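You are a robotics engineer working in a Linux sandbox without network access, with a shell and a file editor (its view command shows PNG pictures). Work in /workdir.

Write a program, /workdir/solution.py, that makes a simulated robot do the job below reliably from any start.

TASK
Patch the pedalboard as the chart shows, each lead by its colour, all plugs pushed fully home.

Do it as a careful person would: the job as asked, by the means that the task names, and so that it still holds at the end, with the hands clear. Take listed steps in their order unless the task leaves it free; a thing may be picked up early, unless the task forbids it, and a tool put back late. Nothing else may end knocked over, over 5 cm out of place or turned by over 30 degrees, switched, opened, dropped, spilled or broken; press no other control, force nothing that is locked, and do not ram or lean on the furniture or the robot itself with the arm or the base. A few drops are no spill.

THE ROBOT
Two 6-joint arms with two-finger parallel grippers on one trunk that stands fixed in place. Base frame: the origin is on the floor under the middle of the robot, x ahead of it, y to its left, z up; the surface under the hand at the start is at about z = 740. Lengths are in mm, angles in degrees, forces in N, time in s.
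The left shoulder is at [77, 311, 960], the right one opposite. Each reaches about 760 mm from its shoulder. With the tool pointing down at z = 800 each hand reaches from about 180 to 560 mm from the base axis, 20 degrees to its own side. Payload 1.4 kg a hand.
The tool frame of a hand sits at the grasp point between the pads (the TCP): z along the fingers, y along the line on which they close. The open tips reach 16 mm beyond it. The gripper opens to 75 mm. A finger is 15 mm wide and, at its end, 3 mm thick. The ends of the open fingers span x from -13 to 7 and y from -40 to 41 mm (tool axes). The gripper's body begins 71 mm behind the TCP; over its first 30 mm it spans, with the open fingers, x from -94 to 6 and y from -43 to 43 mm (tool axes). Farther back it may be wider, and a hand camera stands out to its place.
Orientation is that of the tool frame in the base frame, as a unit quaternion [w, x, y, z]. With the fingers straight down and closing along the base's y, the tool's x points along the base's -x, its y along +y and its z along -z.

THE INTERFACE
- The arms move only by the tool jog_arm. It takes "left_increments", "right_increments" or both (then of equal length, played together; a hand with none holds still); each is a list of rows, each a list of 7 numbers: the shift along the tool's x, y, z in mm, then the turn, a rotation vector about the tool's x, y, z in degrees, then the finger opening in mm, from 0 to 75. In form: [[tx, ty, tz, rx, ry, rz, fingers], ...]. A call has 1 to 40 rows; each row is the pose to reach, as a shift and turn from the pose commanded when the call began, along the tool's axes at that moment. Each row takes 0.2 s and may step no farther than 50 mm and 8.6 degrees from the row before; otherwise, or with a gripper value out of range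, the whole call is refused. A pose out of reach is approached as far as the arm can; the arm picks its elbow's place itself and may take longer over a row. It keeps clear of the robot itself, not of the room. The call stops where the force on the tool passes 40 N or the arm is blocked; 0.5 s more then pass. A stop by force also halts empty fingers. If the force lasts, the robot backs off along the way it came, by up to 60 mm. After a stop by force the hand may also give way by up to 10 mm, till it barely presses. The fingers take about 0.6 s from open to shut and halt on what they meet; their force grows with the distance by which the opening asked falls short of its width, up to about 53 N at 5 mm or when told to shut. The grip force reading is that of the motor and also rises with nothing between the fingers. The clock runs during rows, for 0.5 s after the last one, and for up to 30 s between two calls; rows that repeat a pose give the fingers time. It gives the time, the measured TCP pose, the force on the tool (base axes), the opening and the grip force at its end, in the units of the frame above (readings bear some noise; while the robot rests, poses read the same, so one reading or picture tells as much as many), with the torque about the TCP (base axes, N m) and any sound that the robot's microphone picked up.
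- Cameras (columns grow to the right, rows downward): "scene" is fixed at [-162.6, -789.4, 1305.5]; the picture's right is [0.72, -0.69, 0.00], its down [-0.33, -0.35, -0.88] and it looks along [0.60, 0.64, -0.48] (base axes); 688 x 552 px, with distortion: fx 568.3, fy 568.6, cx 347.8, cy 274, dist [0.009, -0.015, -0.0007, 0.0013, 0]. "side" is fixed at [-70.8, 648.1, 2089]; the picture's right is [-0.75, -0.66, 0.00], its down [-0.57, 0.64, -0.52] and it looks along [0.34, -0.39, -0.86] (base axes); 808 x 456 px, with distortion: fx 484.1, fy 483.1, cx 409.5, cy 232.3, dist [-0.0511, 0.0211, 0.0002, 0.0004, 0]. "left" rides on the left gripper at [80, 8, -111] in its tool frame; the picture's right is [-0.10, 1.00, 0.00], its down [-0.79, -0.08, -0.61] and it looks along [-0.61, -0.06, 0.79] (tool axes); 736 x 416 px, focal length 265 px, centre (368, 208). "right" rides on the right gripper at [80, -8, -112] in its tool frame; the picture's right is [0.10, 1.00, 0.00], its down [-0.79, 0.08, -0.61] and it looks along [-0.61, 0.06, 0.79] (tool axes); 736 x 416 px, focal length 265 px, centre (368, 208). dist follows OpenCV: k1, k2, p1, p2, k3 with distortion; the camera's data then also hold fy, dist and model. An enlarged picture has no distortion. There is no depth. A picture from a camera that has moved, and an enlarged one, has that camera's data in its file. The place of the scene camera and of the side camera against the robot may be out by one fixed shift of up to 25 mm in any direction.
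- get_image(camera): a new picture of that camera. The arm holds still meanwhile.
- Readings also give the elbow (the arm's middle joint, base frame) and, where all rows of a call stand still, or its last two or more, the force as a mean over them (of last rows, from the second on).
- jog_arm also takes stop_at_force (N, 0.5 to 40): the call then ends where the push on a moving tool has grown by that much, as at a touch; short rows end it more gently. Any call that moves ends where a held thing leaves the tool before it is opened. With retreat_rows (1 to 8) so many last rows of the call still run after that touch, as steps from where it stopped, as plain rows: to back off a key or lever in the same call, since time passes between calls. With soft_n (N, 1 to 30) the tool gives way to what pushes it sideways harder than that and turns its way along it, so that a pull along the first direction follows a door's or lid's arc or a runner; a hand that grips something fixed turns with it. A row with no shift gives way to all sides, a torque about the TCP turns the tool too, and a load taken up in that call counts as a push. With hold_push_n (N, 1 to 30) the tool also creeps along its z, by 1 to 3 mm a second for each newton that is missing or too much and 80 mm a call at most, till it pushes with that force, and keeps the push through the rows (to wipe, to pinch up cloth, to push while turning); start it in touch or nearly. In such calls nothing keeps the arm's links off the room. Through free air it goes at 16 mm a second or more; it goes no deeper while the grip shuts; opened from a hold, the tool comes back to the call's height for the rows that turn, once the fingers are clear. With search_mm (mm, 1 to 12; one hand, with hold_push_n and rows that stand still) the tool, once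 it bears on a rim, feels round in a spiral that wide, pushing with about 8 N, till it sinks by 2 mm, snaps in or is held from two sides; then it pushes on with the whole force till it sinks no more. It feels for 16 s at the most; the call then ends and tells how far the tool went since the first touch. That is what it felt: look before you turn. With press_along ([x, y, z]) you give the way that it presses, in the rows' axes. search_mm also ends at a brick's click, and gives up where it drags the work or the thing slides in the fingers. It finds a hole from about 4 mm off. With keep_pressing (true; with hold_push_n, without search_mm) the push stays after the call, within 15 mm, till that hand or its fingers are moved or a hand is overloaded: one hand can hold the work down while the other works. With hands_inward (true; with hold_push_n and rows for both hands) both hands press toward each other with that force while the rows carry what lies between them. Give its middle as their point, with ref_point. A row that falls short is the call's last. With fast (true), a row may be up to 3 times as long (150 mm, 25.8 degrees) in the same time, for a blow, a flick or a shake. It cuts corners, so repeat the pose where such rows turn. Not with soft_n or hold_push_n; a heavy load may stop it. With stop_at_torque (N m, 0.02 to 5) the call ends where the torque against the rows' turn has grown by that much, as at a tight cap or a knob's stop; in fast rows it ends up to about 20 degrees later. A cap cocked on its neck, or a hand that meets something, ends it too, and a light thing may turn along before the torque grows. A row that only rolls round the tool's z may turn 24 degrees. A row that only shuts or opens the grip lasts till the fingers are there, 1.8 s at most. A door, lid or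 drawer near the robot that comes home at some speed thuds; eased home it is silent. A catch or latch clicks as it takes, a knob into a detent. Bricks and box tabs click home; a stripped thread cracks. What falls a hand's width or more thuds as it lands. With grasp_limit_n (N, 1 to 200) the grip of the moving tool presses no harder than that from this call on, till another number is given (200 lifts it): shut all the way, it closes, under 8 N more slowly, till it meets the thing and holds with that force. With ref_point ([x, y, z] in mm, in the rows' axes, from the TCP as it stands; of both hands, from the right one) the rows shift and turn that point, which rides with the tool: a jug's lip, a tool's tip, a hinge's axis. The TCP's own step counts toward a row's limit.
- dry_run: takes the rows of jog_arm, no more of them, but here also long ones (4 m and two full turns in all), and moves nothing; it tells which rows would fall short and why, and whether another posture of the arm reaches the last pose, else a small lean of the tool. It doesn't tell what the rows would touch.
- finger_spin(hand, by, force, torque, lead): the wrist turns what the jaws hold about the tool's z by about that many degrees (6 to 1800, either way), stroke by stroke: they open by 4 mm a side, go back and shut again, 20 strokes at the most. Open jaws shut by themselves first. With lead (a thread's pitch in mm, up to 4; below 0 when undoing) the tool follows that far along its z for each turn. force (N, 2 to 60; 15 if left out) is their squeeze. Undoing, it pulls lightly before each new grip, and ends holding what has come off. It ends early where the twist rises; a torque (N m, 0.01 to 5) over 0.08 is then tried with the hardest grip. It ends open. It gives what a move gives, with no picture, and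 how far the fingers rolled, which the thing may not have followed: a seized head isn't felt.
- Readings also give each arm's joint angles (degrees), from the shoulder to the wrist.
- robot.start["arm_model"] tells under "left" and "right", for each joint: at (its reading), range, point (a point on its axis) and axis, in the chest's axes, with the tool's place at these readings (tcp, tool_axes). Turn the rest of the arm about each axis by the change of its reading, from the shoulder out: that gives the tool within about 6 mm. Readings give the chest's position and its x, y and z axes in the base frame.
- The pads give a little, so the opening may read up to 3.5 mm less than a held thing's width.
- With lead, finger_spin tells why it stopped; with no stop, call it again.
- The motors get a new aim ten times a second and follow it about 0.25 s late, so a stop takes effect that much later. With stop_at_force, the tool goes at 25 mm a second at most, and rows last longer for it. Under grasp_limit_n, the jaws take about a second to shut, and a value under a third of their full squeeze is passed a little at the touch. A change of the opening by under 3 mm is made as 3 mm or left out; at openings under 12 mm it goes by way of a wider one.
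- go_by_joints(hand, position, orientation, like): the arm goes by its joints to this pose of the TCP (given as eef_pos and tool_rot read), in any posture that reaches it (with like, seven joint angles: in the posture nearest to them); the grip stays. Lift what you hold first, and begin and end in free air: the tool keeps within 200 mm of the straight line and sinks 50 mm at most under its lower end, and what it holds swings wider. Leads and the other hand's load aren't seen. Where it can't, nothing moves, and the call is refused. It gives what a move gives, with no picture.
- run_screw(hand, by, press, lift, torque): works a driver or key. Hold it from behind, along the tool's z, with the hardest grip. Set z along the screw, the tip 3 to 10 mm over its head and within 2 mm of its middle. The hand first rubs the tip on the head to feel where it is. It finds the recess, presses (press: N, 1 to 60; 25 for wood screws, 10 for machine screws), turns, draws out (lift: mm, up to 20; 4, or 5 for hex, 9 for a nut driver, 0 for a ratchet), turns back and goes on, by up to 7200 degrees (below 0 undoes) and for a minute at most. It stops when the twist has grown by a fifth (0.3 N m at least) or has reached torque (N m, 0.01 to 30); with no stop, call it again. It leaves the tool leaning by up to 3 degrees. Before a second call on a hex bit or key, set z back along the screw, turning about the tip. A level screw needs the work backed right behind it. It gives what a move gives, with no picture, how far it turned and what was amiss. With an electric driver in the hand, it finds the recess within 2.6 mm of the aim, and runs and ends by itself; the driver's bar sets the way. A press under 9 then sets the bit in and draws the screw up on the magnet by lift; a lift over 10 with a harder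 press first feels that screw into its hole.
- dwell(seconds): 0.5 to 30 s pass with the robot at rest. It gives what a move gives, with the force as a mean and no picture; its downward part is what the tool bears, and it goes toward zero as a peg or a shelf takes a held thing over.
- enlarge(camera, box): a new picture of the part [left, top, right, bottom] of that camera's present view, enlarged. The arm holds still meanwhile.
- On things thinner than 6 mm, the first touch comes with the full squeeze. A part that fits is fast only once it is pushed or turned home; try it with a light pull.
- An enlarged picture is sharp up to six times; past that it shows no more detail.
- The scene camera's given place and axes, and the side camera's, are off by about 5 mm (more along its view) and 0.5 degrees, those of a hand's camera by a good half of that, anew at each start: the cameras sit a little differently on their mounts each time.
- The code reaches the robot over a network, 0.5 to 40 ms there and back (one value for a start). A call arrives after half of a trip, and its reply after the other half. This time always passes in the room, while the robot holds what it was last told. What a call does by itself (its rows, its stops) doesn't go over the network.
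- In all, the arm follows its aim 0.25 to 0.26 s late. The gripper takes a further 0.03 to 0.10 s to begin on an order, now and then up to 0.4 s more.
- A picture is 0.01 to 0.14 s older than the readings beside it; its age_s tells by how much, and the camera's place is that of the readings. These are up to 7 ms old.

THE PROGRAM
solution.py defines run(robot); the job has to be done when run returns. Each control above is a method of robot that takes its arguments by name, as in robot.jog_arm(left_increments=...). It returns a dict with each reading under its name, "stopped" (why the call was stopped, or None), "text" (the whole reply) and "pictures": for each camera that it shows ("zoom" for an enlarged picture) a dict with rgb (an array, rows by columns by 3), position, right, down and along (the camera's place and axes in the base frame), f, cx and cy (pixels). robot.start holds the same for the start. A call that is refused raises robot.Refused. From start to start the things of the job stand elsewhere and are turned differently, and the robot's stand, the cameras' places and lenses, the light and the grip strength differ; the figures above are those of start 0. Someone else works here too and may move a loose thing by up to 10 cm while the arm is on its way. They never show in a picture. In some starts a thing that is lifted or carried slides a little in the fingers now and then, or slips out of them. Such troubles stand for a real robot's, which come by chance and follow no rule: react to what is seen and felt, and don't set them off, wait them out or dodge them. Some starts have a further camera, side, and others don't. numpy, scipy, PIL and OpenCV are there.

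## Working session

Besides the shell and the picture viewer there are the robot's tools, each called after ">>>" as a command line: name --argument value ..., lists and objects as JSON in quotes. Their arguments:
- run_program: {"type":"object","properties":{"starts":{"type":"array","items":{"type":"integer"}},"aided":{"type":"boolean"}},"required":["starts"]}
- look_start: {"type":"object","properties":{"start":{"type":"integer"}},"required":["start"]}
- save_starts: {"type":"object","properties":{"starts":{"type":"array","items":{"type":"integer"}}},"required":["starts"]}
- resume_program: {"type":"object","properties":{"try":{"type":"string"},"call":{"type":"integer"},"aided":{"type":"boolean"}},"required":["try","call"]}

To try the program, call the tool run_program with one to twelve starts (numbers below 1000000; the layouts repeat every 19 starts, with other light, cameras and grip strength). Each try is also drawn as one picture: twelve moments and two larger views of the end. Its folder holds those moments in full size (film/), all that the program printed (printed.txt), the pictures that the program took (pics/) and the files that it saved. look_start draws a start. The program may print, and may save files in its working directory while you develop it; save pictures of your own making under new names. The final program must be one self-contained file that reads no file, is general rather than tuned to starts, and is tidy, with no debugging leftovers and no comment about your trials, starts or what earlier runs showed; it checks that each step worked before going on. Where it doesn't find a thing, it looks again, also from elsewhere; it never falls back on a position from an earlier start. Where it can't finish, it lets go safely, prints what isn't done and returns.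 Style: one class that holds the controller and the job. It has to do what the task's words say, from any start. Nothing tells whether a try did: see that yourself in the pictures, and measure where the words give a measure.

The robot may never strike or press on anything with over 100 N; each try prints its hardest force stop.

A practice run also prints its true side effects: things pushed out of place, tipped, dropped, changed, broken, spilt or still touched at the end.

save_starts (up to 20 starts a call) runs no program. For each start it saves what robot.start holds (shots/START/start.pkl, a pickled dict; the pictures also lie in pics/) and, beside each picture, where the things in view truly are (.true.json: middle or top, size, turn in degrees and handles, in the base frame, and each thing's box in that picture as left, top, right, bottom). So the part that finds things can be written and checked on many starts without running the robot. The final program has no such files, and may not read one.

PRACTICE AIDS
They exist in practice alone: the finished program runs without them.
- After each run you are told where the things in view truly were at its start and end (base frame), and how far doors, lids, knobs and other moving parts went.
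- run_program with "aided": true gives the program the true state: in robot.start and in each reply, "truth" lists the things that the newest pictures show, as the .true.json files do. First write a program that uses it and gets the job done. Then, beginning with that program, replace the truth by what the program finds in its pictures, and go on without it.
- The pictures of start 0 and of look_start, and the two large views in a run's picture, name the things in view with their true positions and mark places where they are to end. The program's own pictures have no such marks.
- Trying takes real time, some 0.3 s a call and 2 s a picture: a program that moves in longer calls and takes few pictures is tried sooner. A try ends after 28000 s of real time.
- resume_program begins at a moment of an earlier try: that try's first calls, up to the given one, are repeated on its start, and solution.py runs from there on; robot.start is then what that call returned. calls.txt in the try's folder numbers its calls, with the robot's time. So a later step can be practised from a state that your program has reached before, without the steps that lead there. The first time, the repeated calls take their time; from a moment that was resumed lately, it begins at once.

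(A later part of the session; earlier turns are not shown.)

View /workdir/tmp/v.jpg

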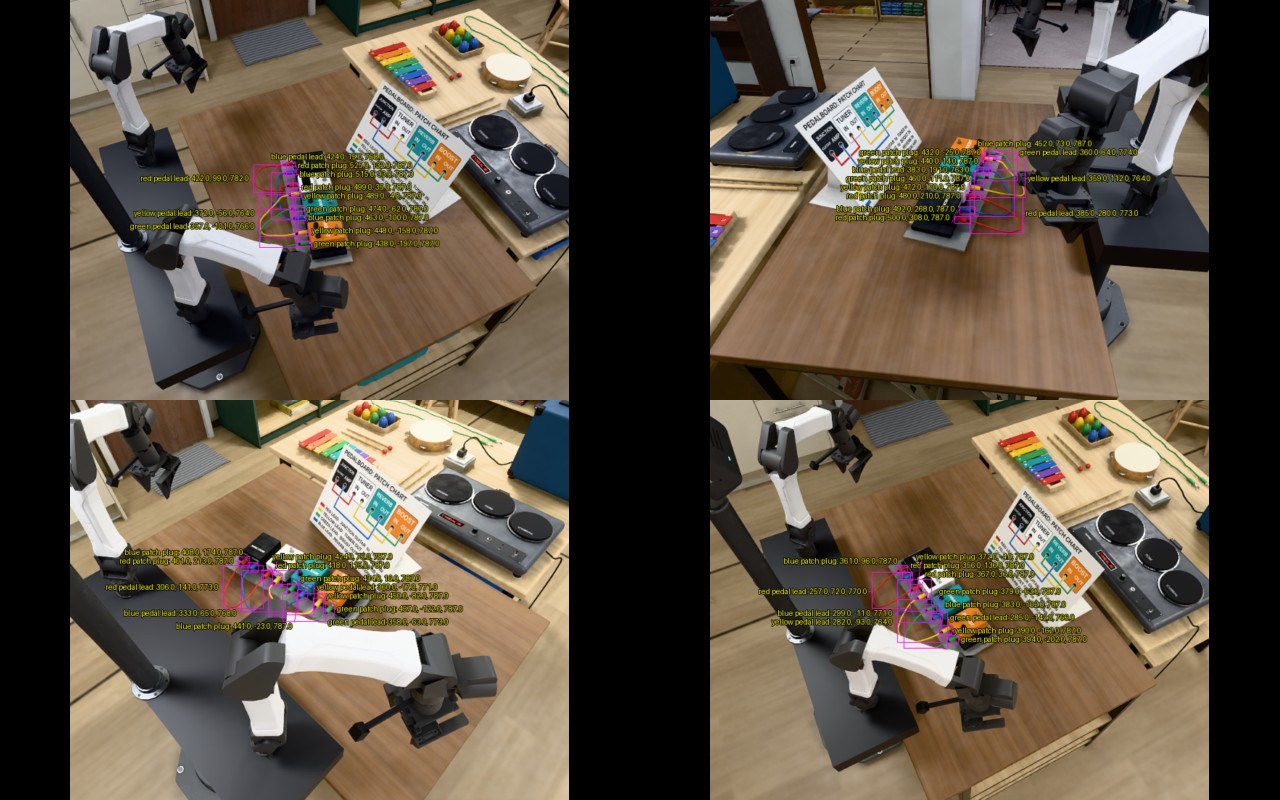

